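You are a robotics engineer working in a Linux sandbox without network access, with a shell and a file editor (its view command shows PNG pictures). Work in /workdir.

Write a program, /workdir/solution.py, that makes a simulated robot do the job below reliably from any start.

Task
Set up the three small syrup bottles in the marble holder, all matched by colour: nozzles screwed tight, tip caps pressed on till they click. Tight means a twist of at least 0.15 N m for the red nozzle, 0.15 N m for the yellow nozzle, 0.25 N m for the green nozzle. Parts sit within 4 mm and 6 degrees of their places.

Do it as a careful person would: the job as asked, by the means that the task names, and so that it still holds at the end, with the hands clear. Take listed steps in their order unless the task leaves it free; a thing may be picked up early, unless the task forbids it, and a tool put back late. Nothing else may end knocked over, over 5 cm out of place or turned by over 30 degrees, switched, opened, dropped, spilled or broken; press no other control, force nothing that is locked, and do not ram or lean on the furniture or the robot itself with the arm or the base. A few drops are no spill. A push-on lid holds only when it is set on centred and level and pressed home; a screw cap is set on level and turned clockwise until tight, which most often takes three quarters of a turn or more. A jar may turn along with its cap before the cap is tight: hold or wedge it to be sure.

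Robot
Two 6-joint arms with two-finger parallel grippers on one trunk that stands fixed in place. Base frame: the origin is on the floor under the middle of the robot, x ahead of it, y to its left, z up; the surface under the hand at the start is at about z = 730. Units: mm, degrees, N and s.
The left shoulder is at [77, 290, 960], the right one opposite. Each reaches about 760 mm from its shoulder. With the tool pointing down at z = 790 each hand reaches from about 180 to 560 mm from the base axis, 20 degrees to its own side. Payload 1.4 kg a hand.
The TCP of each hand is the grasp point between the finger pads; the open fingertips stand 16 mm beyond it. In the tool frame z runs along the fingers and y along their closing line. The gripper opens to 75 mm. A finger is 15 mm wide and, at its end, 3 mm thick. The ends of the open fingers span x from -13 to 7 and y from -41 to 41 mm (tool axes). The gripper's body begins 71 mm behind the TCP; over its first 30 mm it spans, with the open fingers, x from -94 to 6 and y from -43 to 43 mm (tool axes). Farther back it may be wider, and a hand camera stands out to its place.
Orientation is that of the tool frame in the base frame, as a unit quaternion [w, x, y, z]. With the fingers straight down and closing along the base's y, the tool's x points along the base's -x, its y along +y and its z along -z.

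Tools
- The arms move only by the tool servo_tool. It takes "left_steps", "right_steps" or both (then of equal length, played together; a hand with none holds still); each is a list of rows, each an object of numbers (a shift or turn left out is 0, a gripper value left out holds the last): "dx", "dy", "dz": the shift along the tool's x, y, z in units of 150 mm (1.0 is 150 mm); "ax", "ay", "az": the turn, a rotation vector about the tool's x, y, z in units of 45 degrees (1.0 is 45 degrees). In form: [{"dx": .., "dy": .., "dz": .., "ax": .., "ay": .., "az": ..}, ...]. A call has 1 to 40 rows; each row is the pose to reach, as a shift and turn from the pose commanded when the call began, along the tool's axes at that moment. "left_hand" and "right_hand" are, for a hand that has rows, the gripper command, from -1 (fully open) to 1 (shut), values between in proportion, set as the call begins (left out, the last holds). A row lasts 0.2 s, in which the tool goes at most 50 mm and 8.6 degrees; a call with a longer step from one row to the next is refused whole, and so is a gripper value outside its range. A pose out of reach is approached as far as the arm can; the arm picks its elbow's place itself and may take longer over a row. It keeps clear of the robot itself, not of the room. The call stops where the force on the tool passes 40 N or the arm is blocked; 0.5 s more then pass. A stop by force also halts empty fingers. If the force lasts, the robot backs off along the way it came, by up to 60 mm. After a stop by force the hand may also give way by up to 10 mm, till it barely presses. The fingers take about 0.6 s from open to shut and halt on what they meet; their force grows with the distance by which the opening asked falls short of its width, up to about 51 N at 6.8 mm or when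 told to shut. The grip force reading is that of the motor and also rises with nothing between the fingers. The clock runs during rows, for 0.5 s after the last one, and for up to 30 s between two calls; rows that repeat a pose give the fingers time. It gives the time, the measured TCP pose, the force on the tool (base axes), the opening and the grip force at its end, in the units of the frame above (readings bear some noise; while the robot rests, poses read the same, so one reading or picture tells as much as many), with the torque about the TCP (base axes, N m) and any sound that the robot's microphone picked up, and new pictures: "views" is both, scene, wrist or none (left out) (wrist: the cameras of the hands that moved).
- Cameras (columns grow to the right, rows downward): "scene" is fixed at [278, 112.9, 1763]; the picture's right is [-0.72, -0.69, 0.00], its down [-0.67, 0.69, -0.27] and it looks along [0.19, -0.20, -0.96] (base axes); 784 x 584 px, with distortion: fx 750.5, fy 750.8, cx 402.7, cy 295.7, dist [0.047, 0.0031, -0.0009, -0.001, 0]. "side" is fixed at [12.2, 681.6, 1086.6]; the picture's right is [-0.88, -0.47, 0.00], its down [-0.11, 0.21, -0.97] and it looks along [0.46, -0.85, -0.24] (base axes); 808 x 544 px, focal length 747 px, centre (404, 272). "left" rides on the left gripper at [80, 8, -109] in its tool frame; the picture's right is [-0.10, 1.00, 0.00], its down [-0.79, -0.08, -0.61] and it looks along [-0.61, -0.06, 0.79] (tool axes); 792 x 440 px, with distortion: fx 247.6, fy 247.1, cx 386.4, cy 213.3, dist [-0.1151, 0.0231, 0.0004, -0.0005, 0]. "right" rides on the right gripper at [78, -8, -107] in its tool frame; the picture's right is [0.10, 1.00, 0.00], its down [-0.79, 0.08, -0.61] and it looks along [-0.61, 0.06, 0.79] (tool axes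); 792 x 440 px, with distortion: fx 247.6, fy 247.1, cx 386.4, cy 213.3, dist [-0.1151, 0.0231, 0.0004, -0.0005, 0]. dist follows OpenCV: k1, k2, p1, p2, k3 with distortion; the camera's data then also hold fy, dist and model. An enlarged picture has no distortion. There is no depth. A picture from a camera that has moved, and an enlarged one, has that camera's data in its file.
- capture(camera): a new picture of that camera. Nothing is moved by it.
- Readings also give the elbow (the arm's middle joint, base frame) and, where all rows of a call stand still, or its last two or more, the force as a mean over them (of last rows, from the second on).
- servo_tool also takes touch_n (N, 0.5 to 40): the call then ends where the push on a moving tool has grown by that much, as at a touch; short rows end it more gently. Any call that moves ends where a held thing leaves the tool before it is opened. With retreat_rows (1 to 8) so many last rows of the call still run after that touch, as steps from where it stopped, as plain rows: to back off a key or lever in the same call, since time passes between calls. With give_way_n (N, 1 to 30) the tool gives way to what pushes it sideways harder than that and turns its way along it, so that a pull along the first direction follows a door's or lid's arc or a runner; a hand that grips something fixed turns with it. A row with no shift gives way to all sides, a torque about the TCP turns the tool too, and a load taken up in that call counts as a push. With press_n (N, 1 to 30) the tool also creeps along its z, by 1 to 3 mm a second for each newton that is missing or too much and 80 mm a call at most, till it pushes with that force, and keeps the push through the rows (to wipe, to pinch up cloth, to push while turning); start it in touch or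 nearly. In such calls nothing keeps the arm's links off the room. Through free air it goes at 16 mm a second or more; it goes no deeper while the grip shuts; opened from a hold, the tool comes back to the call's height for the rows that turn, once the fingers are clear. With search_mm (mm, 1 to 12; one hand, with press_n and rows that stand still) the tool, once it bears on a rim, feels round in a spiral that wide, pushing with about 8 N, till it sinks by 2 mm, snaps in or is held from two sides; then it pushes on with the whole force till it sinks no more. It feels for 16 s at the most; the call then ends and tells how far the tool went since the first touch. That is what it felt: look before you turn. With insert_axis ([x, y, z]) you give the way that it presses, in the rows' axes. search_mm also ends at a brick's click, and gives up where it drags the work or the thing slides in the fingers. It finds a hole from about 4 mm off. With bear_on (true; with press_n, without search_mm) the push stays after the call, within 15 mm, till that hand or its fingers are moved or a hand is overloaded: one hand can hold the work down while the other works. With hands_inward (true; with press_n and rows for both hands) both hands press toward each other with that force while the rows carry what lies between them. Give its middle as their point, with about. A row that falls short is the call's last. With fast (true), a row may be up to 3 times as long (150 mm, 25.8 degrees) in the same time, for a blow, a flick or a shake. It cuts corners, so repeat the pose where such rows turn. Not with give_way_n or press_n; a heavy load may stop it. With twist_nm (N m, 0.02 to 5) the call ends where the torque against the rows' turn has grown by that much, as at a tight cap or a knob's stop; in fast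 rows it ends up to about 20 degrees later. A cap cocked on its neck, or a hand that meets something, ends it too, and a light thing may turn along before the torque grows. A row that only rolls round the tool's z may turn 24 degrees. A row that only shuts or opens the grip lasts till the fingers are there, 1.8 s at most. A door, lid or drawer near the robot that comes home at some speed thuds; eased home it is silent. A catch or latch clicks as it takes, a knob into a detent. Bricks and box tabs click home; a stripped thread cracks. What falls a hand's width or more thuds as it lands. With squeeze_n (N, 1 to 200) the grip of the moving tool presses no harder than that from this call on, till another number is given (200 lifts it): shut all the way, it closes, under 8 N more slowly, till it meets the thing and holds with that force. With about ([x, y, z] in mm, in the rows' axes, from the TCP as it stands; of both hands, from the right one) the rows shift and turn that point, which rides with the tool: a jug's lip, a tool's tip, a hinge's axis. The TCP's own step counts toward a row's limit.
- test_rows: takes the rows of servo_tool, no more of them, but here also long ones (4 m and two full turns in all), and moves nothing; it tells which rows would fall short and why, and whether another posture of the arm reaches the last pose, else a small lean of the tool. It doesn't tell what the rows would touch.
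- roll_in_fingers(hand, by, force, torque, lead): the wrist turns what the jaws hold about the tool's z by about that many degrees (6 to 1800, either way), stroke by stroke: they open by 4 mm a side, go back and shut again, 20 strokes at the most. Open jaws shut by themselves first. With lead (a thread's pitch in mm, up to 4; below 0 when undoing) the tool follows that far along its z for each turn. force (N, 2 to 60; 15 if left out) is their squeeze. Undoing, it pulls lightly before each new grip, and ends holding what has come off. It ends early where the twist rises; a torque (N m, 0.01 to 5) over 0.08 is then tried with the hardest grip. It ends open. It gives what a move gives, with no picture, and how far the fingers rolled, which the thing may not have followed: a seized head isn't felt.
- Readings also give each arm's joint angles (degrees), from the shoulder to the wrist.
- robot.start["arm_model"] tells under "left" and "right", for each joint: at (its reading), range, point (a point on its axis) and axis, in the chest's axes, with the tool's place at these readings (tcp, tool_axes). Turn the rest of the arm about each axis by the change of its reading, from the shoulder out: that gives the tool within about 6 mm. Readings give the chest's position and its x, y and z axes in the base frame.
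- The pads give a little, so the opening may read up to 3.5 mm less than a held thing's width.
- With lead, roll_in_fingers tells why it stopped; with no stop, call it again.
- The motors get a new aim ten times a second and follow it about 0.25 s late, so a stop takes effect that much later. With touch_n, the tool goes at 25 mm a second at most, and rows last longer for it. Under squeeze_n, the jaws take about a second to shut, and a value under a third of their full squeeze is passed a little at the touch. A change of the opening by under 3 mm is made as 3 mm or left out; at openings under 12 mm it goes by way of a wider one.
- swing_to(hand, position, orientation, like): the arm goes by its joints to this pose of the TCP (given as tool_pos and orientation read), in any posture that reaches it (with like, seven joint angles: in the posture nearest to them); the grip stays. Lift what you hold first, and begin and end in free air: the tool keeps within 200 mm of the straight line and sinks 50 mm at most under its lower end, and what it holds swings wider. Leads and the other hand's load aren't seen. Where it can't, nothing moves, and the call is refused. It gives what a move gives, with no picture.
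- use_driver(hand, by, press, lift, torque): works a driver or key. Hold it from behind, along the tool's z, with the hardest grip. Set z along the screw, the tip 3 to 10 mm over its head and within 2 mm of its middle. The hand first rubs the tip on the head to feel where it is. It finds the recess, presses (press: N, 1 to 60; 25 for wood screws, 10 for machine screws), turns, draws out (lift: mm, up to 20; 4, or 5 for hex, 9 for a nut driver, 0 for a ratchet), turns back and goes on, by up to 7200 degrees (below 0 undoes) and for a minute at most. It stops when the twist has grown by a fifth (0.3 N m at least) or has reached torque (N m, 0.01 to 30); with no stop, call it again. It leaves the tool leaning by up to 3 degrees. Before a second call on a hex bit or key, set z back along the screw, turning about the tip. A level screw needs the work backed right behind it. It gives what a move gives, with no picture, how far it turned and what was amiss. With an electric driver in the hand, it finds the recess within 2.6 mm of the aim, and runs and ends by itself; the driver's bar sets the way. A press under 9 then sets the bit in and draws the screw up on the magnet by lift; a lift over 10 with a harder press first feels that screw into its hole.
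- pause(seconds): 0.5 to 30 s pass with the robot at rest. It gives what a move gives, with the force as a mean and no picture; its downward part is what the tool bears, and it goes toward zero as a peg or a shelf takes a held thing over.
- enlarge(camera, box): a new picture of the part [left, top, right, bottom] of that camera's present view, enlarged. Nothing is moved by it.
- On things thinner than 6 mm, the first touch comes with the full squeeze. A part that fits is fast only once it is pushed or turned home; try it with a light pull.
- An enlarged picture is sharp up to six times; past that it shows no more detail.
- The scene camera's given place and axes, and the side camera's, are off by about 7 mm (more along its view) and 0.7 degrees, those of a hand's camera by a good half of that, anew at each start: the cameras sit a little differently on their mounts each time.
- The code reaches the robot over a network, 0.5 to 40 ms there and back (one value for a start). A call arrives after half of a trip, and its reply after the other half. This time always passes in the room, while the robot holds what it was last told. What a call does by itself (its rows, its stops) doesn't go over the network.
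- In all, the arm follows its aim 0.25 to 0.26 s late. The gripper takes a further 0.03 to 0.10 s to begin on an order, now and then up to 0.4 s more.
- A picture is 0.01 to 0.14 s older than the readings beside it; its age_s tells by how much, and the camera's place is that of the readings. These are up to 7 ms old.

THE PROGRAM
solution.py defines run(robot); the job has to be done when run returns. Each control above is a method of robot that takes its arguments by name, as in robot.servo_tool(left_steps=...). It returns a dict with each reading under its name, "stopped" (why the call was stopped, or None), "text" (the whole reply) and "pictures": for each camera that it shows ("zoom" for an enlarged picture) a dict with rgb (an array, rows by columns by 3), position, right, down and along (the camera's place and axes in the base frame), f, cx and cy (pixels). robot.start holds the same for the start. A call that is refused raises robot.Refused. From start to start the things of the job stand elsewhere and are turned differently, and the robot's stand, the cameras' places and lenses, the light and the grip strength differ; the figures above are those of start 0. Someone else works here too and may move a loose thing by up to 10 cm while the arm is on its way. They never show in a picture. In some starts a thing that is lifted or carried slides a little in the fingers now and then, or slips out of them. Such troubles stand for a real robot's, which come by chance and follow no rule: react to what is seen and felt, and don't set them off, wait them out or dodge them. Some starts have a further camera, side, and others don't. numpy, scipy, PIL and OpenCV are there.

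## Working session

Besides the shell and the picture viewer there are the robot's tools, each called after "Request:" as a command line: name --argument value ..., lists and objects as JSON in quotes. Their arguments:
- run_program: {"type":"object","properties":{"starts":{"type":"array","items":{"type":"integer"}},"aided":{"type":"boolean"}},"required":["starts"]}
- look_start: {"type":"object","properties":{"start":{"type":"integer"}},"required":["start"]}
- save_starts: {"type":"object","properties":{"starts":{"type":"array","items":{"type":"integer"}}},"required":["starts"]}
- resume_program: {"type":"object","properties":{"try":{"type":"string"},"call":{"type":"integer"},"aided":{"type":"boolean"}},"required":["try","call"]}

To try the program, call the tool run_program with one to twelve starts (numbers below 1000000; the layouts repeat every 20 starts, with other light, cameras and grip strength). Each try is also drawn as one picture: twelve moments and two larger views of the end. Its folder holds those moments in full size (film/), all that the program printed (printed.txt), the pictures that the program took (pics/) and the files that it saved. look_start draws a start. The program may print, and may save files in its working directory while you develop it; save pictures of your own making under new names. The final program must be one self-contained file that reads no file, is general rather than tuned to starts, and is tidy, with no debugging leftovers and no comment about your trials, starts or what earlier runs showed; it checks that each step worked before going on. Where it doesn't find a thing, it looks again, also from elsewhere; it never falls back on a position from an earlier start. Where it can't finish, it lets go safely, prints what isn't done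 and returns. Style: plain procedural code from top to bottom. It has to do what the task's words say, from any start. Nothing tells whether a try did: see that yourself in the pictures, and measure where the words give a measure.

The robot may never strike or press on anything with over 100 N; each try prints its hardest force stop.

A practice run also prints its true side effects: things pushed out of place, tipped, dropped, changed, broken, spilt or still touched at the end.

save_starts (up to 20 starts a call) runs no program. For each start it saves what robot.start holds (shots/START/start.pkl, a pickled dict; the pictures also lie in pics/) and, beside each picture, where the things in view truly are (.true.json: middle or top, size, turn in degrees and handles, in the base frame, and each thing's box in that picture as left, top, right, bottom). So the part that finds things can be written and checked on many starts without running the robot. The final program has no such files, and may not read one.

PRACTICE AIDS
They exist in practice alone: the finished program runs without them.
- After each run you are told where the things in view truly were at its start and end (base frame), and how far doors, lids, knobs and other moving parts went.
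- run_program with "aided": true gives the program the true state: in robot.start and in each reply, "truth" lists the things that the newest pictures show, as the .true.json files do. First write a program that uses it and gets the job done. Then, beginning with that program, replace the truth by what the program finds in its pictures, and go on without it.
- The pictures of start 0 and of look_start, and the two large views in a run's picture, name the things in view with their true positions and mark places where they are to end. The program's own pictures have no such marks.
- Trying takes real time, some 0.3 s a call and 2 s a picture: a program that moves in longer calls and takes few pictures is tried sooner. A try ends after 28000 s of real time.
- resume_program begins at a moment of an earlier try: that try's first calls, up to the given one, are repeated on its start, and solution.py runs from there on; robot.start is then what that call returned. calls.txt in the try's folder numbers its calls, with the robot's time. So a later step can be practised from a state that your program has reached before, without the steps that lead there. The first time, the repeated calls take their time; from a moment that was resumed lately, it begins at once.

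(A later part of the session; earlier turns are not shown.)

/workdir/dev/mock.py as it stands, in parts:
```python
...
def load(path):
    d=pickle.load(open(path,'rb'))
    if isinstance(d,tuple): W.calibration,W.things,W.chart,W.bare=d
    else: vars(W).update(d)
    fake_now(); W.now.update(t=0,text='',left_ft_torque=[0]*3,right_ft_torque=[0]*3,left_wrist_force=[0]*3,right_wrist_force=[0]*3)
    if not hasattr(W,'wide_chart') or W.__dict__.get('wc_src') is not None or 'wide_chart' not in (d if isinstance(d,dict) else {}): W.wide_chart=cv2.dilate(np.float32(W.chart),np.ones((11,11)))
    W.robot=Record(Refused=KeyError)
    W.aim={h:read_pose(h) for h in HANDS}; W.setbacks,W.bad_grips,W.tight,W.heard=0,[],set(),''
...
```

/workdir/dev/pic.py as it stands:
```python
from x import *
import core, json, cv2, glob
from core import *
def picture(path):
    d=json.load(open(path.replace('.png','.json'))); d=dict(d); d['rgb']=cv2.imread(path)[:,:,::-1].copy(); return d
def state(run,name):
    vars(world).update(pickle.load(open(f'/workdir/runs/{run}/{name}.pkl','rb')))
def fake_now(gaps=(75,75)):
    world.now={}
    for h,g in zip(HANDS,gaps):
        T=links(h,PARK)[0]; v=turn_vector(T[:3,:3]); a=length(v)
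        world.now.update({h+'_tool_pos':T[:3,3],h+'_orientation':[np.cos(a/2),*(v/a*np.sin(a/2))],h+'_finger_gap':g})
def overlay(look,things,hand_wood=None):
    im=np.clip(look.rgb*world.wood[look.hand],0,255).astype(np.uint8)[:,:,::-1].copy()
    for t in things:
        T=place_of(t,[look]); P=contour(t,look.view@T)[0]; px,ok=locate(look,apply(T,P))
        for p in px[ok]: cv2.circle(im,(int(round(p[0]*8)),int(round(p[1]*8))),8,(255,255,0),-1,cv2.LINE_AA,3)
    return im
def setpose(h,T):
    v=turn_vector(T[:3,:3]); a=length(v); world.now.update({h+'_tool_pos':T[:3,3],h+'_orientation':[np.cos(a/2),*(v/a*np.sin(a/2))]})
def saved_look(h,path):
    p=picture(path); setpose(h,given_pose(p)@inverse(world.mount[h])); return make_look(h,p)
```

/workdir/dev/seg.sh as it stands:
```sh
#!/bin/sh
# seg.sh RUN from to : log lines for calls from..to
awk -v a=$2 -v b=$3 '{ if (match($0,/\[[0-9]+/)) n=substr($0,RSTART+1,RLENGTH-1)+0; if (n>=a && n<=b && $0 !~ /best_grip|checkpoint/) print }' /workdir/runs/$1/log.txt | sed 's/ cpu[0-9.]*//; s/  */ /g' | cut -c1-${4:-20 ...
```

```bash
cd /workdir/dev; python - <<'E'
from pic import *
for k in range(1,36):
    d=pickle.load(open(f'../runs/029_start10/c{k}.pkl','rb'))
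    t=d['things'].get(('holder',None)); y=d['things'].get(('nozzle','yellow')); print(d['calls'],t.at[:2,3].round(),'%.0f'%np.degrees(np.arctan2(*t.at[1::-1,0])),'yN',y.at[:3,3].round(),'%.2f'%y.fit,end=' | ')
E
echo; sh seg.sh 029_start10 1193 1256 170 | grep -v "seek"
```

```text
32 [479.  54.] -9 yN [ 407. -137.  730.] 0.91 | 83 [479.  54.] -9 yN [ 407. -137.  730.] 0.91 | 174 [479.  54.] -9 yN [ 407. -137.  730.] 0.91 | 226 [479.  54.] -9 yN [ 407. -137.  730.] 0.91 | 266 [479.  54.] -9 yN [ 407. -137.  730.] 0.91 | 311 [479.  54.] -9 yN [ 407. -137.  730.] 0.91 | 328 [479.  54.] -9 yN [ 407. -137.  730.] 0.91 | 374 [479.  53.] -9 yN [ 407. -138.  730.] 0.90 | 454 [479.  53.] -9 yN [ 1. -0. 17.] 0.90 | 496 [479.  54.] -9 yN [340. -99. 730.] 0.91 | 529 [479.  54.] -9 yN [407. -20. 841.] 0.97 | 622 [479.  54.] -9 yN [410. -18. 838.] 1.00 | 637 [479.  54.] -9 yN [410. -18. 838.] 1.00 | 677 [479.  54.] -9 yN [406. -17. 838.] 0.93 | 724 [479.  54.] -9 yN [406. -17. 838.] 0.93 | 848 [479.  54.] -9 yN [406. -17. 838.] 0.93 | 1070 [479.  54.] -9 yN [406. -17. 838.] 0.93 | 1119 [479.  54.] -9 yN [406. -17. 838.] 0.94 | 1147 [479.  54.] -9 yN [406. -17. 838.] 0.94 | 1193 [479.  54.] -9 yN [406. -17. 837.] 0.92 | 1234 [481.  52.] -9 yN [406. -17. 837.] 0.92 | 1255 [481.  52.] -9 yN [406. -17. 837.] 0.92 | 1296 [479.  54.] -9 yN [406. -17. 838.] 0.95 | 1308 [496.  60.] -5 yN [406. -17. 838.] 0.95 | 1348 [478.  54.] -9 yN [406. -17. 838.] 0.93 | 1569 [483.  76.] -22 yN [406. -17. 838.] 0.93 | 1619 [481.  75.] -22 yN [409. -17. 838.] 0.02 | 1635 [481.  75.] -22 yN [409. -17. 838.] 0.02 | 1683 [481.  76.] -22 yN [409. -13. 837.] 0.02 | 1709 [481.  76.] -22 yN [409. -13. 837.] 0.02 | 1750 [481.  75.] -22 yN [408.  -8. 838.] 0.02 | 1801 [481.  75.] -22 yN [408.  -8. 838.] 0.01 | 1893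 [481.  76.] -22 yN [409. -10. 838.] 0.03 | 1915 [481.  76.] -22 yN [409. -10. 838.] 0.03 | 1962 [481.  75.] -22 yN [408.  -9. 838.] 0.02 | 
 [1194-1196 t1630] travel left [302.5 6.4 897.1] -> None 
 [1197-1198 t1630] look_closely left ['green nozzle'] -> ok green nozzle fit 1.00/62 [283.7 -19. 837.7] | gN [276, -23, 857] y66 t0
 [1193-1202 t1634] take green nozzle [552.2 42.4 845.3] True -> True 
 [1202-1204 t1642] travel left [552.8 47.1 902.9] -> None 
 [1205-1206 t1642] look_closely left ['green nozzle', 'green bottle', 'holder'] -> ok green nozzle fit 1.00/27 [551.1 43.6 880.4] green bottle fit 0.00/0 [548.8 45.4 772.
 [1206-1214 t1648] line_up green nozzle -107.6 [554. 40.2 768. ] -> None err [ 0.6 -0.1 4.1]
 *[1214] over well q7 100 green bottle [553.5 40.2 763.9] tilt 0.6 F [ 3. -0.6 -0.6] Mz 0.01 gap 38.0 gB [544, 34, 820] y-124 t1 gN [543, 34, 887] y97 t1
 *[1215] in well q7 100 green bottle [553.5 39.4 762.5] tilt 0.9 F [2.3 1.8 3.5] Mz -0.01 gap 38.0 gB [545, 35, 820] y-124 t1 gN [543, 36, 887] y97 t1
 [1217-1218 t1650] look_closely left ['green nozzle', 'green bottle', 'holder'] -> ok green nozzle fit 1.00/27 [554. 40.8 886.3] green bottle fit 0.00/0 [556.4 39.6 778.7
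 [1218-1219 t1651] line_up green nozzle -107.6 [553.1 40.5 768.3] -> None err [ -4.4 1.5 -22. ]
 *[1219] over well q7 100 green bottle [557.5 39. 790.2] tilt 1.5 F [-2. 1.1 -1.4] Mz -0.02 gap 38.0 gB [548, 33, 848] y-124 t2 gN [546, 34, 915] y97 t2
 *[1220] in well q7 100 green bottle [553.2 39.6 768.1] tilt 0.3 F [-0.9 0.5 -0.6] Mz 0.00 gap 38.0 gB [544, 33, 825] y-124 t1 gN [544, 34, 892] y97 t1
 [1222-1223 t1654] look_closely left ['green nozzle', 'green bottle', 'holder'] -> ok green nozzle fit 1.00/26 [553. 39.2 890.3] green bottle fit 0.00/0 [554.8 40.5 782.7
 [1223-1228 t1658] line_up green nozzle -107.6 [553.9 41.1 768.4] -> None err [ 1.3 -0.7 1.2]
 *[1228] over well q7 100 green bottle [552.6 41.8 767.2] tilt 0.7 F [1.9 0.1 0.5] Mz 0.02 gap 38.0 gB [543, 32, 825] y-124 t1 gN [543, 33, 892] y97 t1
 *[1229] in well q7 100 green bottle [552.7 43.3 750.4] tilt 0.9 F [ 1. -0.1 -0.8] Mz 0.02 gap 38.0 gB [544, 35, 808] y-124 t1 gN [545, 36, 875] y97 t1
 *[1230] on floor q7 100 green bottle [552.9 42.1 740.2] tilt 0.5 F [-1.1 1.4 1. ] Mz -0.03 gap 38.0 gB [545, 35, 798] y-124 t1 gN [545, 36, 865] y97 t1
 [1233-1234 t1663] look_closely left ['green nozzle'] -> ok green nozzle fit 1.00/48 [555.3 42.2 847.1] | gN [545, 34, 865] y97 t0
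[1193-1234 t1663] seat_bottle green nozzle green bottle green cap -> None 
 [1234-1236 t1672] travel left [285.8 454.6 964.7] -> None 
 [1237-1239 t1679] travel right [ 503.9 -152.8 791.5] -> None 
 [1240-1241 t1679] look_closely right ['yellow cap'] -> ok yellow cap fit 0.86/66 [ 523.8 -154.1 735.3] | yC [515, -161, 737] y-14 t90
 [1241-1241 t1679] hole_evidence [1] yellow cap -> -4.0 
 [1234-1241 t1679] take yellow cap [406.3 -17.1 873.4] True -> False 
 [1242-1246 t1689] travel right [ 519.8 -153.2 794.3] -> None 
 [1248-1253 t1703] travel right [ 565.3 -166.9 794.4] -> None 
 [1254-1255 t1703] look_closely right ['yellow cap'] -> RAISED yellow cap fit 0.00/66 [ 569.4 -148.2 737. ] | yC [515, -161, 737] y-14 t90
 [1241-1255 t1703] take yellow cap [ 480. -240. 735.3] -> RAISED 
 [1241-1255 t1703] move_over yellow cap [ 480. -240. 730.] -> RAISED 
[1234-1255 t1703] press_cap_on yellow nozzle yellow bottle yellow cap -> RAISED 
Setback: the yellow cap isn't seen where it should be
[1255-1264 t1714] back_out -> None 
```

View /workdir/runs/029_start10/film.png

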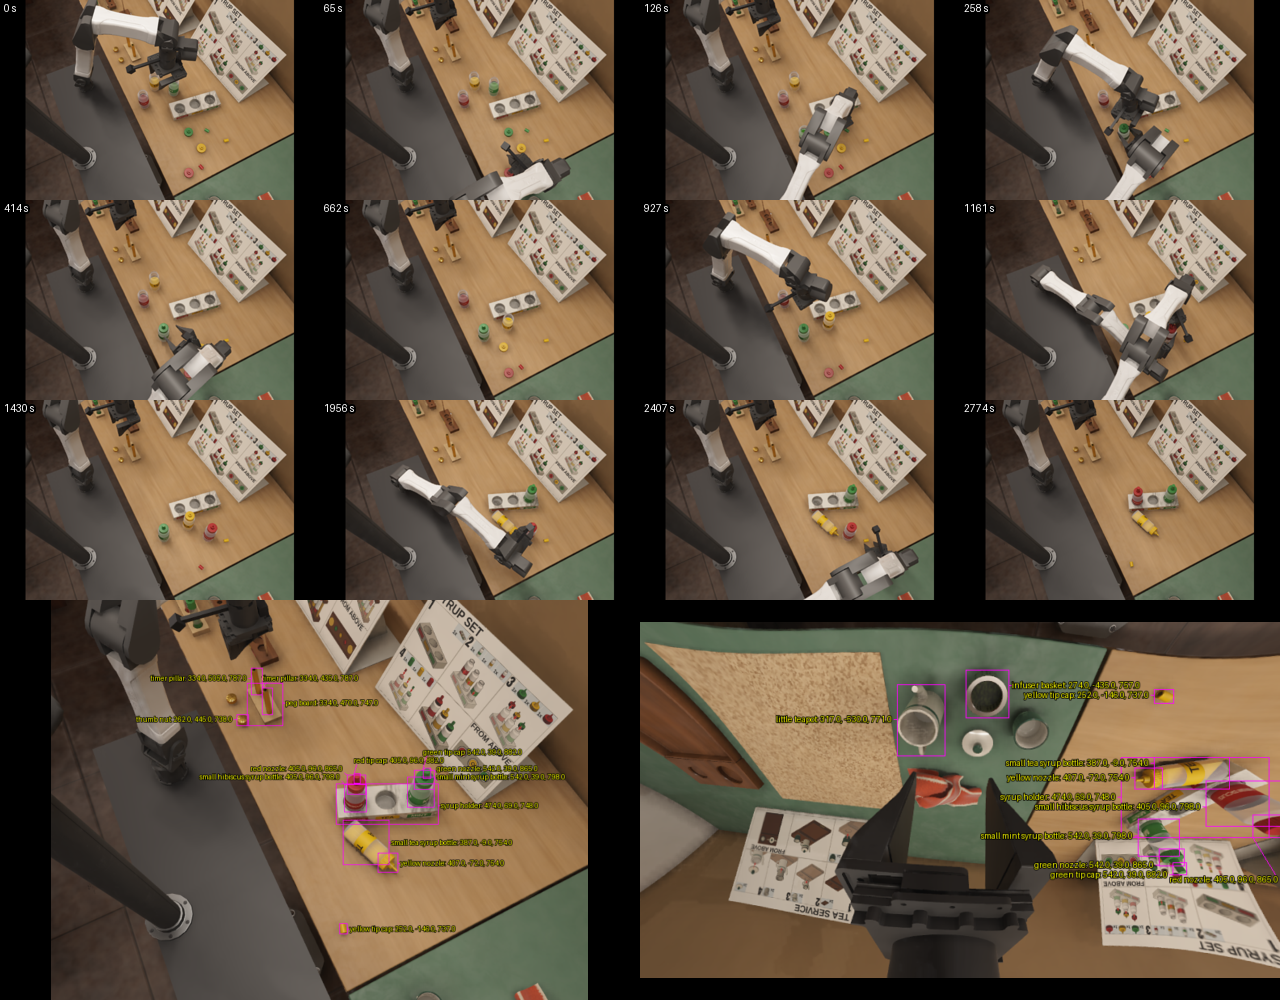

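```bash
cd /workdir; wc -l src/*.py; cat src/a_kin.py src/c_move.py
```

```text
  177 src/a_kin.py
  630 src/b_vis.py
  134 src/c_move.py
  206 src/d_plan.py
  169 src/e_grip.py
  219 src/f_act.py
  281 src/g_job.py
  152 src/h_run.py
    4 src/z_dev.py
 1972 total
"""Set up the syrup set: nozzles screwed on, tip caps clicked on, bottles in their wells.

The hands lie several degrees from where they are read, so both arms are first calibrated
from their own pictures of the parts. Each bottle is then stood on a free spot, gets its
nozzle and its tip cap there, and goes into the well that bears its colour.
Units are mm and radians; a pose is a 4x4 matrix in the base frame.
"""
from contextlib import contextmanager, suppress
from functools import cache
from itertools import product, takewhile
from types import SimpleNamespace as Record

import cv2
import numpy as np

DEG = np.pi / 180
TABLE = 730.0
EX, EY, UP = np.eye(3)
HANDS = ("left", "right")
SIDE = {"left": -1, "right": 1}
COLOURS = ("red", "yellow", "green")
PARTS = [("holder", None)] + list(product(("nozzle", "bottle", "cap"), COLOURS))

world = Record()


class Trouble(Exception):
    """A step that did not work out; the text says what is wrong."""


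# ---------------------------------------------------------------- poses

def turn(vector):
    return cv2.Rodrigues(np.asarray(vector, float))[0]


def turn_vector(R):
    v = np.array([R[2, 1] - R[1, 2], R[0, 2] - R[2, 0], R[1, 0] - R[0, 1]]) / 2
    sine, cosine = np.linalg.norm(v), (np.trace(R) - 1) / 2
    if cosine < -0.99:
        return cv2.Rodrigues(np.ascontiguousarray(R))[0].ravel()
    return v * np.arctan2(sine, cosine) / max(sine, 1e-12)


def pose(R=np.eye(3), p=(0, 0, 0)):
    T = np.eye(4)
    T[:3, :3], T[:3, 3] = R, p
    return T


def spin(vector):
    return pose(turn(vector))


def shift(x, y, z):
    return pose(p=(x, y, z))


def inverse(T):
    return pose(T[:3, :3].T, -T[:3, :3].T @ T[:3, 3])


def apply(T, points):
    return np.asarray(points) @ T[:3, :3].T + T[:3, 3]


def nudged(T, step):
    """T shifted by step[:3] and turned about its own origin by step[3:]."""
    return pose(turn(step[3:]) @ T[:3, :3], T[:3, 3] + step[:3])


def step_between(A, B):
    return np.r_[B[:3, 3] - A[:3, 3], turn_vector(B[:3, :3] @ A[:3, :3].T)]


def turn_onto(a, b):
    """The least turn that takes the direction a to b."""
    axis = np.cross(a, b)
    return turn(axis * np.arctan2(length(axis), a @ b) / max(length(axis), 1e-12))


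def length(v):
    return float(np.linalg.norm(v))


# ---------------------------------------------------------------- arms

UPPER_ARM, FOREARM, FOREARM_RISE, WRIST, WRIST_MOTOR = 264.0, 245.0, 60.0, 74.0, 70.0
WRIST_TO_TCP = np.array([44.0, 0.0, 166.3])
CAMERA_BALL, GRIPPER_BALL = np.array([89.0, 0.0, -118.0]), np.array([-50.0, 0.0, -90.0])
TRUNK_EDGE = np.array([154.0, 0.0, 842.0])
LIMITS = DEG * np.array([[-100, 100], [-60, 118], [24, 165], [-88, 88], [15, 165], [-118, 118]])
SAG = 0.006 * DEG
# An arm's calibration: joint offsets, shift and lean of its foot, shift and turn of its camera.
CALIBRATION_SD = np.r_[DEG * np.array([0.6, 0.6, 0.6, 3.5, 2.5, 3.5]), 12, 8, 5,
                       DEG * np.array([0.3, 1.0, 0.2]), 5, 3, 6, DEG * np.full(3, 0.4)]


def other_hand(hand):
    return HANDS[hand == "left"]


def foot(hand):
    return np.array([60.0, -300.0 * SIDE[hand], 960.1])


def links(hand, q):
    """The TCP's pose at joint angles q, and the ends of the forearm and of the wrist's motor."""
    s, fore = SIDE[hand], q[1] + q[2]
    out = np.array([np.cos(q[0]), s * np.sin(q[0]), 0])
    angles = np.array([q[1], fore - np.pi / 2, fore, fore + q[3], fore + q[3] - np.pi / 2])[:, None]
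    sizes = np.array([UPPER_ARM, FOREARM_RISE, FOREARM, WRIST, WRIST_MOTOR])[:, None]
    chain = foot(hand) + 20 * out + np.cumsum(sizes * (out * np.sin(angles) + UP * np.cos(angles)), 0)
    R = (turn(UP * s * q[0]) @ turn(EY * (fore + q[3]))
         @ turn(EX * s * (q[4] - np.pi / 2)) @ turn(UP * s * q[5]))
    return pose(R, chain[3] + R @ WRIST_TO_TCP), chain[1:]


def solve_arm(hand, T):
    """Joint angles that give the pose T; the elbow is left straight where it is too far."""
    s = SIDE[hand]
    w = T[:3, 3] - T[:3, :3] @ WRIST_TO_TCP - foot(hand)
    heading = np.arctan2(w[1], w[0])
    M = turn(-UP * heading) @ T[:3, :3]
    pitch = np.arctan2(M[0, 2], M[2, 2]) % (2 * np.pi)
    u, v = np.hypot(w[0], w[1]) - 20 - WRIST * np.sin(pitch), w[2] - WRIST * np.cos(pitch)
    lower = np.hypot(FOREARM, FOREARM_RISE)
    cosine = (u * u + v * v - UPPER_ARM ** 2 - lower ** 2) / (2 * UPPER_ARM * lower)
    bend = np.arccos(min(max(cosine, -1), 1))
    shoulder = np.arctan2(u, v) - np.arctan2(lower * np.sin(bend), UPPER_ARM + lower * np.cos(bend))
    elbow = bend + np.arctan2(FOREARM_RISE, FOREARM)
    return np.array([s * heading, shoulder, elbow, pitch - shoulder - elbow,
                     np.pi / 2 - s * np.arcsin(min(max(M[1, 2], -1), 1)),
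                     s * np.arctan2(M[1, 0], M[1, 1])])


def joint_errors(hand, q, calibration):
    """What the joints truly stand beyond their readings: offsets, and the hand's sag."""
    pitch, roll, yaw = q[1] + q[2] + q[3], q[4] - np.pi / 2, 56.0
    sag = [0, 0, 0, np.sin(pitch) * (WRIST + yaw * np.cos(roll)), np.cos(pitch) * yaw * np.sin(roll), 0]
    return calibration[:6] + SAG * np.array(sag)


def foot_error(hand, calibration):
    return nudged(shift(*foot(hand)), calibration[6:12]) @ shift(*-foot(hand))


def true_tool(hand, q, calibration=None):
    c = world.calibration[hand] if calibration is None else calibration
    return foot_error(hand, c) @ links(hand, q + joint_errors(hand, q, c))[0]


def true_mount(hand, calibration=None):
    c = world.calibration[hand] if calibration is None else calibration
    return nudged(world.mount[hand], c[12:])


def joints_for(hand, T):
    """The joint readings at which the tool truly stands at T."""
    c = world.calibration[hand]
    q = solve_arm(hand, inverse(foot_error(hand, c)) @ T)
    return q - joint_errors(hand, q - c[:6], c)


def within_limits(hand, q, margin):
    offsets = world.calibration[hand][:6]
    return np.clip(q, LIMITS[:, 0] + margin - np.minimum(offsets, 0), LIMITS[:, 1] - margin - np.maximum(offsets, 0))


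def leeway(hand, q):
    """How far an arm is from its joints' limits, in degrees; 2 mm from the hand to the trunk count as one."""
    both = np.array([q, q + world.calibration[hand][:6]])
    (x, _, z), body = apply(links(hand, q)[0], [CAMERA_BALL, GRIPPER_BALL])
    return min((both - LIMITS[:, 0]).min() / DEG, (LIMITS[:, 1] - both).min() / DEG,
               max(x - 178, z - 876) / 2, (x - 132) / 2, (length(np.maximum(body - TRUNK_EDGE, 0)[::2]) - 94) / 2)


# ---------------------------------------------------------------- talking to the robot

ROW_KEYS = ("dx", "dy", "dz", "ax", "ay", "az")


def order(control, **arguments):
    reply = getattr(world.robot, control)(**arguments)
    world.now.update(reply)
    world.heard += str(reply.get("heard", ""))
    return reply


def read_pose(hand):
    w, *v = world.now[hand + "_orientation"]
    R = turn(2 * np.arctan2(length(v), w) * np.array(v) / max(length(v), 1e-9))
    return pose(R, world.now[hand + "_tool_pos"])


def joints(hand):
    return solve_arm(hand, read_pose(hand))


def tool(hand):
    """Where a hand's TCP truly is."""
    return true_tool(hand, joints(hand))


def gap_of(hand):
    return world.now[hand + "_finger_gap"]


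def line(A, B, stride=35.0, swing=7 * DEG, about=(0, 0, 0)):
    """Poses from A to B between which the tool's point about goes straight."""
    pivot = shift(*about)
    step = step_between(A @ pivot, B @ pivot)
    reach = length(step[:3]) + length(step[3:]) * length(about)
    n = int(np.ceil(max(reach / stride, length(step[3:]) / swing, 1)))
    return [nudged(A @ pivot, step * k / n) @ inverse(pivot) for k in range(1, n + 1)]


def joint_line(hand, q):
    start = joints(hand)
    n = int(np.ceil(max(abs(q - start).max() / (4 * DEG), abs(q - start).sum() / (8 * DEG), 1)))
    return [true_tool(hand, start + (q - start) * k / n) for k in range(1, n + 1)]


def rows_for(start, aims):
    steps = [step_between(np.eye(4), inverse(start) @ aim) for aim in aims]
    return [dict(zip(ROW_KEYS, map(float, np.r_[step[:3] / 150, step[3:] / (45 * DEG)]))) for step in steps]


def is_in_reach(hand, path):
    """Asks the robot whether an arm can pass through these joint angles."""
    aims = [links(hand, q)[0] for q in path[::-(len(path) // 40 + 1)][::-1]]
    try:
        return "short" not in order("test_rows", **{hand + "_steps": rows_for(read_pose(hand), aims)})["text"]
    except world.robot.Refused:
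        return False


def send(hand, aims, **options):
    """Commands these poses, as the motors read them, and tells why the hand was stopped, if it was."""
    ahead = []
    for aim in aims:
        ahead += line(ahead[-1] if ahead else world.aim[hand], aim, 48, 8.4 * DEG)
    while ahead:
        start = world.aim[hand]
        batch = list(takewhile(lambda aim: length(step_between(start, aim)[3:]) < 160 * DEG, ahead[:40]))
        stopped = order("servo_tool", **{hand + "_steps": rows_for(start, batch)}, **options)["stopped"]
        world.aim[hand], ahead = read_pose(hand) if stopped else batch[-1], ahead[len(batch):]
        if stopped:
            return stopped
    return None


def bear(hand, poses, **options):
    """Takes a hand through true poses, keeping up whatever push it already exerts."""
    lead = step_between(read_pose(hand), world.aim[hand])
    return send(hand, [nudged(links(hand, joints_for(hand, T))[0], lead) for T in poses], **options)


def follow(hand, poses, **options):
    """Takes a hand that presses on nothing through true poses."""
    world.aim[hand] = read_pose(hand)
    return bear(hand, poses, **options)


def lag_of(hand):
    """How far a hand has stayed above its command since it last moved freely."""
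    return (read_pose(hand) - world.aim[hand])[2, 3]


def relax(hand):
    """Takes back the push of a hand, which would otherwise dart ahead when it lets go."""
    send(hand, [read_pose(hand)])


def move(hand, T, stride=20):
    if follow(hand, line(tool(hand), T, stride)):
        raise Trouble(f"the {hand} hand was stopped: {world.now['stopped']}")


def settle(hand, T, tolerance=1.0, tries=4):
    """Moves to T, corrects what the soft joints leave over, and gives the distance that remains."""
    for attempt in range(tries + 1):
        error = step_between(tool(hand), T)
        if attempt == tries or length(error[:3]) < tolerance and length(error[3:]) < 0.8 * DEG:
            return length(error[:3])
        move(hand, T)


def set_gap(hand, gap, squeeze=200):
    order("servo_tool", squeeze_n=squeeze, **{hand + "_steps": [{}], hand + "_hand": 1 - 2 * gap / 75})
    return gap_of(hand)


def take_look(hand):
    return make_look(hand, order("capture", camera=hand)["pictures"][hand])


def zoom_on(hand, points):
    """An enlarged look of a hand's camera that takes in these points, or None if it can't."""
    lens = world.lens[hand]
    seen = apply(inverse(tool(hand) @ true_mount(hand)), points)
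    seen = seen[(seen[:, 2] > 20) & (np.hypot(*flat(seen).T) < 1.8)]
    if len(seen) == 0:
        return None
    pixels, size = to_pixels(lens, flat(seen)), np.array(lens.rgb.shape[1::-1])
    half = size / 2 * np.clip(((np.ptp(pixels, axis=0) + 16) / size).max(), 1 / 6, 0.8)
    middle = np.clip((pixels.min(0) + pixels.max(0)) / 2, half, size - half)
    corners = [int(v) for v in np.r_[middle - half + 0.5, middle + half]]
    return make_look(hand, order("enlarge", camera=hand, box=corners)["pictures"]["zoom"])
```

```bash
cd /workdir; cat src/d_plan.py src/e_grip.py
```

```text
# ---------------------------------------------------------------- planning

TRAVEL_HEIGHT = 126.0
PARK = DEG * np.array([-30, 5, 102, 70, 90, -30])
SURVEY = DEG * np.array([[-5, 15, 103, 47, 73, -42], [51, 11, 119, 37, 122, -96], [52, 18, 91, 61, 94, 44],
                         [50, 28, 80, 73, 111, 70], [1, 13, 120, 58, 59, 70]])


@cache
def hand_balls(hand, gap):
    """Balls (x, y, z, radius) that make up a gripper with its camera; on the fingers they are points."""
    balls = []
    for z in (15, 9, 2, -6, -15, -25, -36, -50):
        far = np.interp(z, (-50, -38, -12, 15), (-94, -60, -27, -5))
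        thickness = np.interp(z, (-48, -12, 15), (25, 7, 3))
        balls += [(x, s * (gap / 2 + out), z, 0) for x in np.linspace(7, far, int((7 - far) / 14) + 2)
                  for s in (-1, 1) for out in (0, thickness)]
    balls += [(x, s * max(gap / 2 + 10, 30), -70, 16) for x in (-80, -56, -32, -8) for s in (-1, 0, 1)]
    balls += [(-44, 0, z, 33) for z in (-105, -135, -165)] + [(x, 0, -122, 8) for x in (0, 20, 40, 60)]
    return np.array(balls + [(-80, 0, -98, 16), (*CAMERA_BALL - 8 * SIDE[hand] * EY, 18)], float)


def arm_balls(hand, q, gap, load=()):
    """Balls in the base frame that make up an arm, and the parts (kind, pose in the hand) in it."""
    c = world.calibration[hand]
    T, (elbow, pitch, wrist, motor) = links(hand, q + joint_errors(hand, q, c))
    own = hand_balls(hand, round(gap))
    arm = np.vstack([np.linspace(elbow, pitch, 7), (wrist + pitch) / 2, np.linspace(wrist, motor, 3)])
    points = [apply(T, own[:, :3]), arm] + [apply(T @ at, np.vstack(SOLIDS[kind])[::2]) for kind, at in load]
    points = apply(foot_error(hand, c), np.vstack(points))
    return points, np.r_[own[:, 3], np.full(len(arm), 41), np.zeros(len(points) - len(own) - len(arm))]


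def load_of(hand):
    back = inverse(tool(hand))
    return [(thing.kind, back @ place_of(thing)) for thing in world.things.values() if root_of(thing).hand == hand]


def resting_things(but=()):
    return [thing for thing in world.things.values()
            if root_of(thing).hand is None and all(thing is not spared for spared in but)]


def clearances(points, radii, things):
    """The least distance from balls to each of these things."""
    return np.array([(distance_to(thing, points) - radii).min() for thing in things] + [99])


def cells(points):
    return tuple(np.clip(np.rint((points[..., k] - axis[0]) / CELL).astype(int), 0, len(axis) - 1)
                 for k, axis in enumerate((CHART_X, CHART_Y)))


def intrusion(points, radii):
    """How deep balls reach into what is charted, or into the robot's trunk."""
    heights = np.where(radii > 30, world.wide_chart[cells(points)], world.chart[cells(points)])
    x, _, z = points.T
    trunk = np.maximum(np.minimum(160 - x, 855 - z), np.minimum(115 - x, 1040 - z)) + radii
    return max(((TABLE + heights - points[:, 2] + radii) * (heights > 0)).max() / 2, trunk.max(), 0)


def arm_distance(one, other):
    """The least distance between two sets of balls."""
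    squares = (one[0] ** 2).sum(1)[:, None] + (other[0] ** 2).sum(1) - 2 * one[0] @ other[0].T
    return (np.sqrt(np.maximum(squares, 0)) - one[1][:, None] - other[1]).min()


def crowding(rooms):
    """A cost for small clearances; infinite for a collision."""
    return np.inf if min(rooms) < 1.5 else 0.15 * (np.maximum(14 - np.array(rooms), 0) ** 2).sum()


def reach_cost(hand, T):
    """A cost for a pose's nearness to the limits of the joints; infinite beyond them."""
    room = leeway(hand, joints_for(hand, T))
    return np.inf if room < 2 else 0.15 * max(12 - room, 0) ** 2


def pose_cost(hand, T, gap, but=()):
    """How bad it would be to have a hand at T, amid all things but these."""
    cost = reach_cost(hand, T)
    if cost == np.inf:
        return cost
    points, radii = arm_balls(hand, joints_for(hand, T), gap)
    above_table = (points[:, 2] - radii)[radii > 0].min() - TABLE
    return cost + crowding([*clearances(points, radii, resting_things(but)), above_table]) + intrusion(points, radii)


def between(start, end, most):
    """Values from start to end, in steps no longer than most."""
    n = int(np.ceil(max(np.max(abs(end - start) / most), 1)))
    return [start + (end - start) * k / n for k in range(1, n + 1)]


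def best_way(hand, ways, room):
    """Of ways (cost, joint angles along it), a cheap one that keeps about this much room."""
    gap, load, things, mate = gap_of(hand), load_of(hand), resting_things(), other_hand(hand)
    mate_balls = arm_balls(mate, joints(mate), gap_of(mate), load_of(mate))

    def lacks(q):
        points, radii = arm_balls(hand, q, gap, load)
        return np.maximum([*(room - clearances(points, radii, things)), intrusion(points, radii),
                           room + 12 - arm_distance((points, radii), mate_balls),
                           10 * (1 - leeway(hand, q)), 5 * (TABLE + 3 - (points[:, 2] - radii).min())], 0)

    best_cost, best = np.inf, None
    for trial, (cost, path) in enumerate(ways):
        if trial == 0:
            allowed = np.maximum(lacks(joints(hand)), lacks(path[-1]))
        if cost < best_cost:
            along = np.array([lacks(q) for q in path])
            excess = np.maximum(along - allowed - 1.5, 0).max(0).sum()
            cost += 12 * excess + along.sum() / 20
            if cost < best_cost and excess < 0.6 * room and is_in_reach(hand, path):
                best_cost, best = cost, path
        if best_cost < 20 + trial:
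            break
    if best is None:
        raise Trouble(f"no free way for the {hand} hand")
    return [true_tool(hand, q) for q in best]


def high_ways(hand, goal):
    """Ways to the pose goal that go up, across at a height that clears a bottle, and down."""
    gap, load, random = gap_of(hand), load_of(hand), np.random.default_rng(world.setbacks)

    def too_low(q):
        points, radii = arm_balls(hand, q, gap, load)
        return max(TABLE + TRAVEL_HEIGHT - (points[:, 2] - radii).min(), 0)

    def raised(q, extra, way):
        T = true_tool(hand, q)
        higher = [within_limits(hand, joints_for(hand, shift(*rise * way) @ T), 2 * DEG)
                  for rise in np.arange(12, too_low(q) + extra + 12, 12)]
        return [q] + [step for step in higher if leeway(hand, step) > 1]

    for trial in range(60):
        up, down = (raised(q, (0, 30, 65)[trial % 3], UP + random.normal(0, trial // 15 / 8, 3) * (1 - UP))
                    for q in (joints(hand), joints_for(hand, goal)))
        via = (up[-1] + down[-1]) / 2
        if trial >= 3:
            T = nudged(true_tool(hand, via), random.normal(0, 1, 6) * (70, 70, 40, 0.1, 0.2, 0.4))
            via = within_limits(hand, joints_for(hand, T), 8 * DEG)
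        across = between(up[-1], via, 3.5 * DEG) + between(via, down[-1], 3.5 * DEG)
        yield max(map(too_low, across)) + (len(up + across + down)) / 4, up[1:] + across + down[-2::-1]


def swing_angle(hand, start, goal):
    """How far a hand has to turn about the upright from one pose to another, the way its wrist allows."""
    R = goal[:3, :3] @ start[:3, :3].T
    angle, roll = np.arctan2(R[1, 0], R[0, 0]), SIDE[hand] * (joints_for(hand, start) - joints_for(hand, goal))[5]
    return angle + 2 * np.pi * np.round((roll - angle) / (2 * np.pi))


def is_level_move(start, goal):
    return start[2, :3] @ goal[2, :3] > np.cos(15 * DEG)


def relief(room):
    """For each cell of the chart, the height that keeps this much room above all that rests there."""
    heights = world.chart.astype(float)
    for thing in resting_things():
        for solid in SOLIDS[thing.kind]:
            corners = apply(place_of(thing), solid)
            near = within(corners[:, :2], CHART_SPOTS[..., :2], room)
            heights = np.maximum(heights, near * (corners[:, 2].max() + room - TABLE))
    return TABLE + heights


def level_ways(hand, goal):
    """Ways to the pose goal on which the load stays level and as low as it can, the low ones first."""
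    start, ground, random = tool(hand), relief(11), np.random.default_rng(world.setbacks)
    points, radii = arm_balls(hand, joints(hand), gap_of(hand), load_of(hand))
    points = (points - start[:3, 3] - radii[:, None] * UP)[radii < 40]
    first, last = np.r_[start[:3, 3], 0], np.r_[goal[:3, 3], swing_angle(hand, start, goal)]
    tracks = []
    for spread in np.linspace(0, 1, 150):
        corners = np.linspace(first, last, 4)
        corners[1:3] += random.normal(0, spread, (2, 4)) * (80, 80, 0, 0.7)
        track = np.array([step for a, b in zip(corners, corners[1:]) for step in between(a, b, (14, 14, 999, 5 * DEG))])
        swept = np.array([points @ turn(UP * step[3]).T + step[:3] * (1, 1, 0) for step in track])
        needed = np.pad((ground[cells(swept)] - swept[..., 2]).max(1), 1, "edge")
        track[:, 2] = np.max([needed[:-2], needed[1:-1], needed[2:]], 0, initial=min(first[2], last[2]))
        tracks.append((track[:, 2].max() / 3 + track[:, 2].mean() / 2 + len(track) / 4, track))
    tracks.sort(key=lambda option: option[0])
    for cost, track in tracks:
        corners = [first, np.r_[first[:2], track[0, 2], 0], *track, last]
        steps = [step for a, b in zip(corners, corners[1:]) for step in between(a, b, (15, 15, 15, 6 * DEG))]
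        poses = [pose(turn(UP * step[3]) @ start[:3, :3], step[:3]) for step in steps]
        yield cost - tracks[0][0], [joints_for(hand, T) for T in poses + [goal]]


def travel(hand, goal):
    """Takes a hand to a pose, clear of all that is known; a load that stays level is carried low."""
    if load_of(hand) and is_level_move(tool(hand), goal):
        way = best_way(hand, level_ways(hand, goal), 14)
    else:
        way = best_way(hand, high_ways(hand, goal), 20)
    if follow(hand, way) or length((tool(hand) - goal)[:3, 3]) > 25:
        raise Trouble(f"the {hand} hand was stopped on its way: {world.now['stopped'] or 'out of reach'}")


def park(hand):
    travel(hand, true_tool(hand, PARK))


# ---------------------------------------------------------------- choosing grips and places

PINCH = np.array([1.0, 0.0, 8.5])
FINGER_CORNERS = np.array([(7.5, 0, 13.85), (-5, 0, 13.85), (-16, 0, 1)])
HEADINGS = np.arange(0, 360, 7.5) * DEG
TILTS = np.arange(-30, 55, 5) * DEG
GRIP_HEIGHT = {"bottle": 80.0, "nozzle": 8.0, "cap": 0.0}
WIDTH = {"bottle": 47.0, "nozzle": 39.4, "cap": 14.0}
OPENING = {"bottle": 75, "nozzle": 62, "cap": 38}
STAND_OFF = 50.0
BETWEEN_ARMS = np.array([375.0, 0.0, TABLE])


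def pointing(heading, tilt):
    """The tool leaning from straight down, its fingers toward the heading and closing level."""
    return spin(UP * heading) @ spin(EY * (np.pi - tilt))


def heading_of(T):
    return np.arctan2(-T[0, 1], T[1, 1])


def swung(T, point, angle):
    """T turned about the upright through a point."""
    return shift(*point) @ spin(UP * angle) @ shift(*-np.asarray(point)) @ T


def backed_off(T):
    return T @ shift(0, 0, -STAND_OFF)


@contextmanager
def supposing(thing, at):
    """Lets a plan be weighed as if a part were somewhere else."""
    really, thing.at = thing.at, at
    try:
        yield
    finally:
        thing.at = really


def pinch(kind, at, heading, tilt):
    """The tool pose that pinches a part, with the fingertips just above the part's lowest point."""
    T = shift(*apply(at, UP * GRIP_HEIGHT[kind])) @ pointing(heading, tilt) @ shift(*-PINCH)
    lowest = apply(at, SOLIDS[kind][0])[:, 2].min()
    return shift(0, 0, max(lowest + 1.8 - apply(T, FINGER_CORNERS)[:, 2].min(), 0)) @ T


def placing(T, at, point, up=UP):
    """The pose nearest to T that has a part, held at this place, at a point with its own direction up on top."""
    R = turn_onto((T @ at)[:3, :3] @ up, UP) @ T[:3, :3]
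    return pose(R, point - R @ at[:3, 3])


def swing_cost(hand, start, goal):
    """A cost for carrying a part level from one pose to another; infinite if the arm can't."""
    if not is_level_move(start, goal):
        return 0
    step = np.r_[(goal - start)[:3, 3], 0, 0, swing_angle(hand, start, goal)]
    on_the_way = [shift(0, 0, 30) @ nudged(start, step * share) for share in (0.25, 0.5, 0.75)]
    return abs(step[5]) / (40 * DEG) + max(reach_cost(hand, T) for T in on_the_way) / 2


def best_place(hand, start, thing, held, point, up):
    """The cost and the pose of the best heading for a hand, now at start, to have a held thing at a point."""
    T, best_cost, best = placing(start, held, point, up), np.inf, None
    for option in [swung(T, point, angle) for angle in HEADINGS]:
        cost = reach_cost(hand, shift(0, 0, 42) @ option) / 2 + reach_cost(hand, option @ shift(0, 0, -25)) / 2
        if cost < best_cost:
            cost += swing_cost(hand, start, option)
        if cost < best_cost:
            cost += pose_cost(hand, option, WIDTH[thing.kind] + 8, stack_of(thing))
        if cost < best_cost:
            best_cost, best = cost, option
    return best_cost, best


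def best_grip(thing, point, upright=True, hands=HANDS, tilts=TILTS):
    """The best grip for bringing a part to a point, upright or as it lies; None if there is none."""
    best, heading_sets = Record(cost=np.inf), [HEADINGS]
    best_tilt = 35 * DEG * (upright and is_lying(thing.at))
    if is_lying(thing.at):
        heading_sets = [[np.arctan2(thing.at[1, 2], thing.at[0, 2]) + quarter * np.pi / 2]
                        for quarter in ((0, 2) if upright else (0, 2, 1, 3))]

    def cost_of(hand, T):
        failures = sum(length(step_between(T, bad) * np.repeat((1, 80), 3)) < 25 for bad in world.bad_grips)
        cost = 15 * failures + reach_cost(hand, backed_off(T)) / 2
        return cost if cost == np.inf else cost + pose_cost(hand, T, OPENING[thing.kind], stack_of(thing))

    for tilt, hand, headings in product(sorted(tilts, key=lambda tilt: abs(tilt - best_tilt)), hands, heading_sets):
        cost = abs(tilt - best_tilt) / (6 * DEG) + length(thing.at[:2, 3] - foot(hand)[:2]) / 60
        if cost < best.cost:
            options = [pinch(thing.kind, thing.at, heading, tilt) for heading in headings]
            costs = [cost_of(hand, T) for T in options]
            cost, T = cost + min(costs), options[np.argmin(costs)]
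        if cost < best.cost:
            held = inverse(T) @ thing.at
            more, end = best_place(hand, T, thing, held, point, UP if upright else thing.at[2, :3])
            if cost + more < best.cost:
                best = Record(cost=cost + more, hand=hand, pose=T, tilt=tilt, result=end @ held)
    return best if best.cost < np.inf else None


def free_spots(but):
    """Spots in front of the robot where a part could stand, each with a cost for what is near it."""
    spots = box(np.arange(260, 500, 20), np.arange(-240, 241, 20), [TABLE])
    rooms = np.min([distance_to(thing, spots + 5 * UP) for thing in resting_things(but)], 0)
    bare = world.bare[cells(spots[:, None] + np.vstack([circle(r, 0, ANGLES[::4])[0] for r in (15, 35)]))].all(1)
    return [(max(105 - room, 0) / 4, spot) for room, spot in zip(rooms[bare], spots[bare]) if room > 42]


def screwing_arc(hand, spot, but, mate_balls=None):
    """The longest run of headings, clockwise, over which a hand can turn the nozzle of a bottle here."""
    seat, runs = shift(*spot + UP * NOZZLE_SEAT), [[]]
    for heading in np.arctan2(*(spot - foot(hand))[1::-1]) + np.arange(130, -131, -10) * DEG:
        T = pinch("nozzle", seat, heading, 0)
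        free = reach_cost(hand, T) < 6 and reach_cost(hand, shift(0, 0, 25) @ T) < np.inf
        if free:
            points, radii = arm_balls(hand, joints_for(hand, T), 54)
            free = intrusion(points, radii) < 5 and clearances(points, radii, resting_things(but)).min() > 8
        if free and mate_balls:
            free = arm_distance((points[radii > 0], radii[radii > 0]), mate_balls) > 14
        runs = runs[:-1] + [runs[-1] + [heading]] if free else runs + [[]]
    return max(runs, key=len)


def steadying_pose(spot, heading, tilt):
    """The tool pose that holds a bottle from the side, low enough to leave its neck free."""
    T = shift(*spot) @ pointing(heading, tilt)
    return shift(0, 0, TABLE + 9 - apply(T, (-96, 0, -54))[2]) @ T


def best_hold(spot, but):
    """The best way for one hand to hold a bottle at a spot while the other turns its nozzle, or None."""
    holds = []
    for hand, heading, tilt in product(HANDS, HEADINGS, DEG * np.array([-68, -71, -74, -77, -80])):
        T = steadying_pose(spot, heading, tilt)
        cost = pose_cost(hand, T, 75, but)
        if cost < np.inf:
            cost += pose_cost(hand, T @ shift(0, 0, -40), 75, but) / 2
            holds.append(Record(cost=cost, hand=hand, pose=T))
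    best = Record(cost=np.inf)
    for hold in sorted(holds, key=lambda hold: hold.cost)[:6]:
        if hold.cost < best.cost:
            balls = arm_balls(hold.hand, joints_for(hold.hand, hold.pose), WIDTH["bottle"])
            hold.arc = screwing_arc(other_hand(hold.hand), spot, but, balls)
            hold.cost += np.inf if len(hold.arc) < 5 else 3 * max(10 - len(hold.arc), 0)
            best = min(best, hold, key=lambda option: option.cost)
    return best if best.cost < np.inf else None


def best_work_spot(thing, loose_parts):
    """Where a bottle, or a nozzle with it, should stand for both hands to work on it; None if there's no room."""
    but, here, options = stack_of(thing), np.r_[thing.at[:2, 3], TABLE], []
    for cost, spot in [(-6, here)] + free_spots(but):
        cost += sum(max(125 - length((part.at[:3, 3] - spot)[:2]), 0) for part in loose_parts) / 2
        options.append((cost + length(spot - BETWEEN_ARMS) / 10, spot))
    best_cost, best, tried = np.inf, None, []
    for cost, spot in sorted(options, key=lambda option: option[0]):
        if cost + 16 < best_cost and len(tried) < 30 and all(length(spot - other) > 25 for other in tried):
            tried.append(spot)
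            hold = best_hold(spot, but)
            point = np.r_[spot[:2], thing.at[2, 3]]
            if hold and cost + hold.cost < best_cost and (spot is here or best_grip(thing, point)):
                best_cost, best = cost + hold.cost, spot
    return best
```

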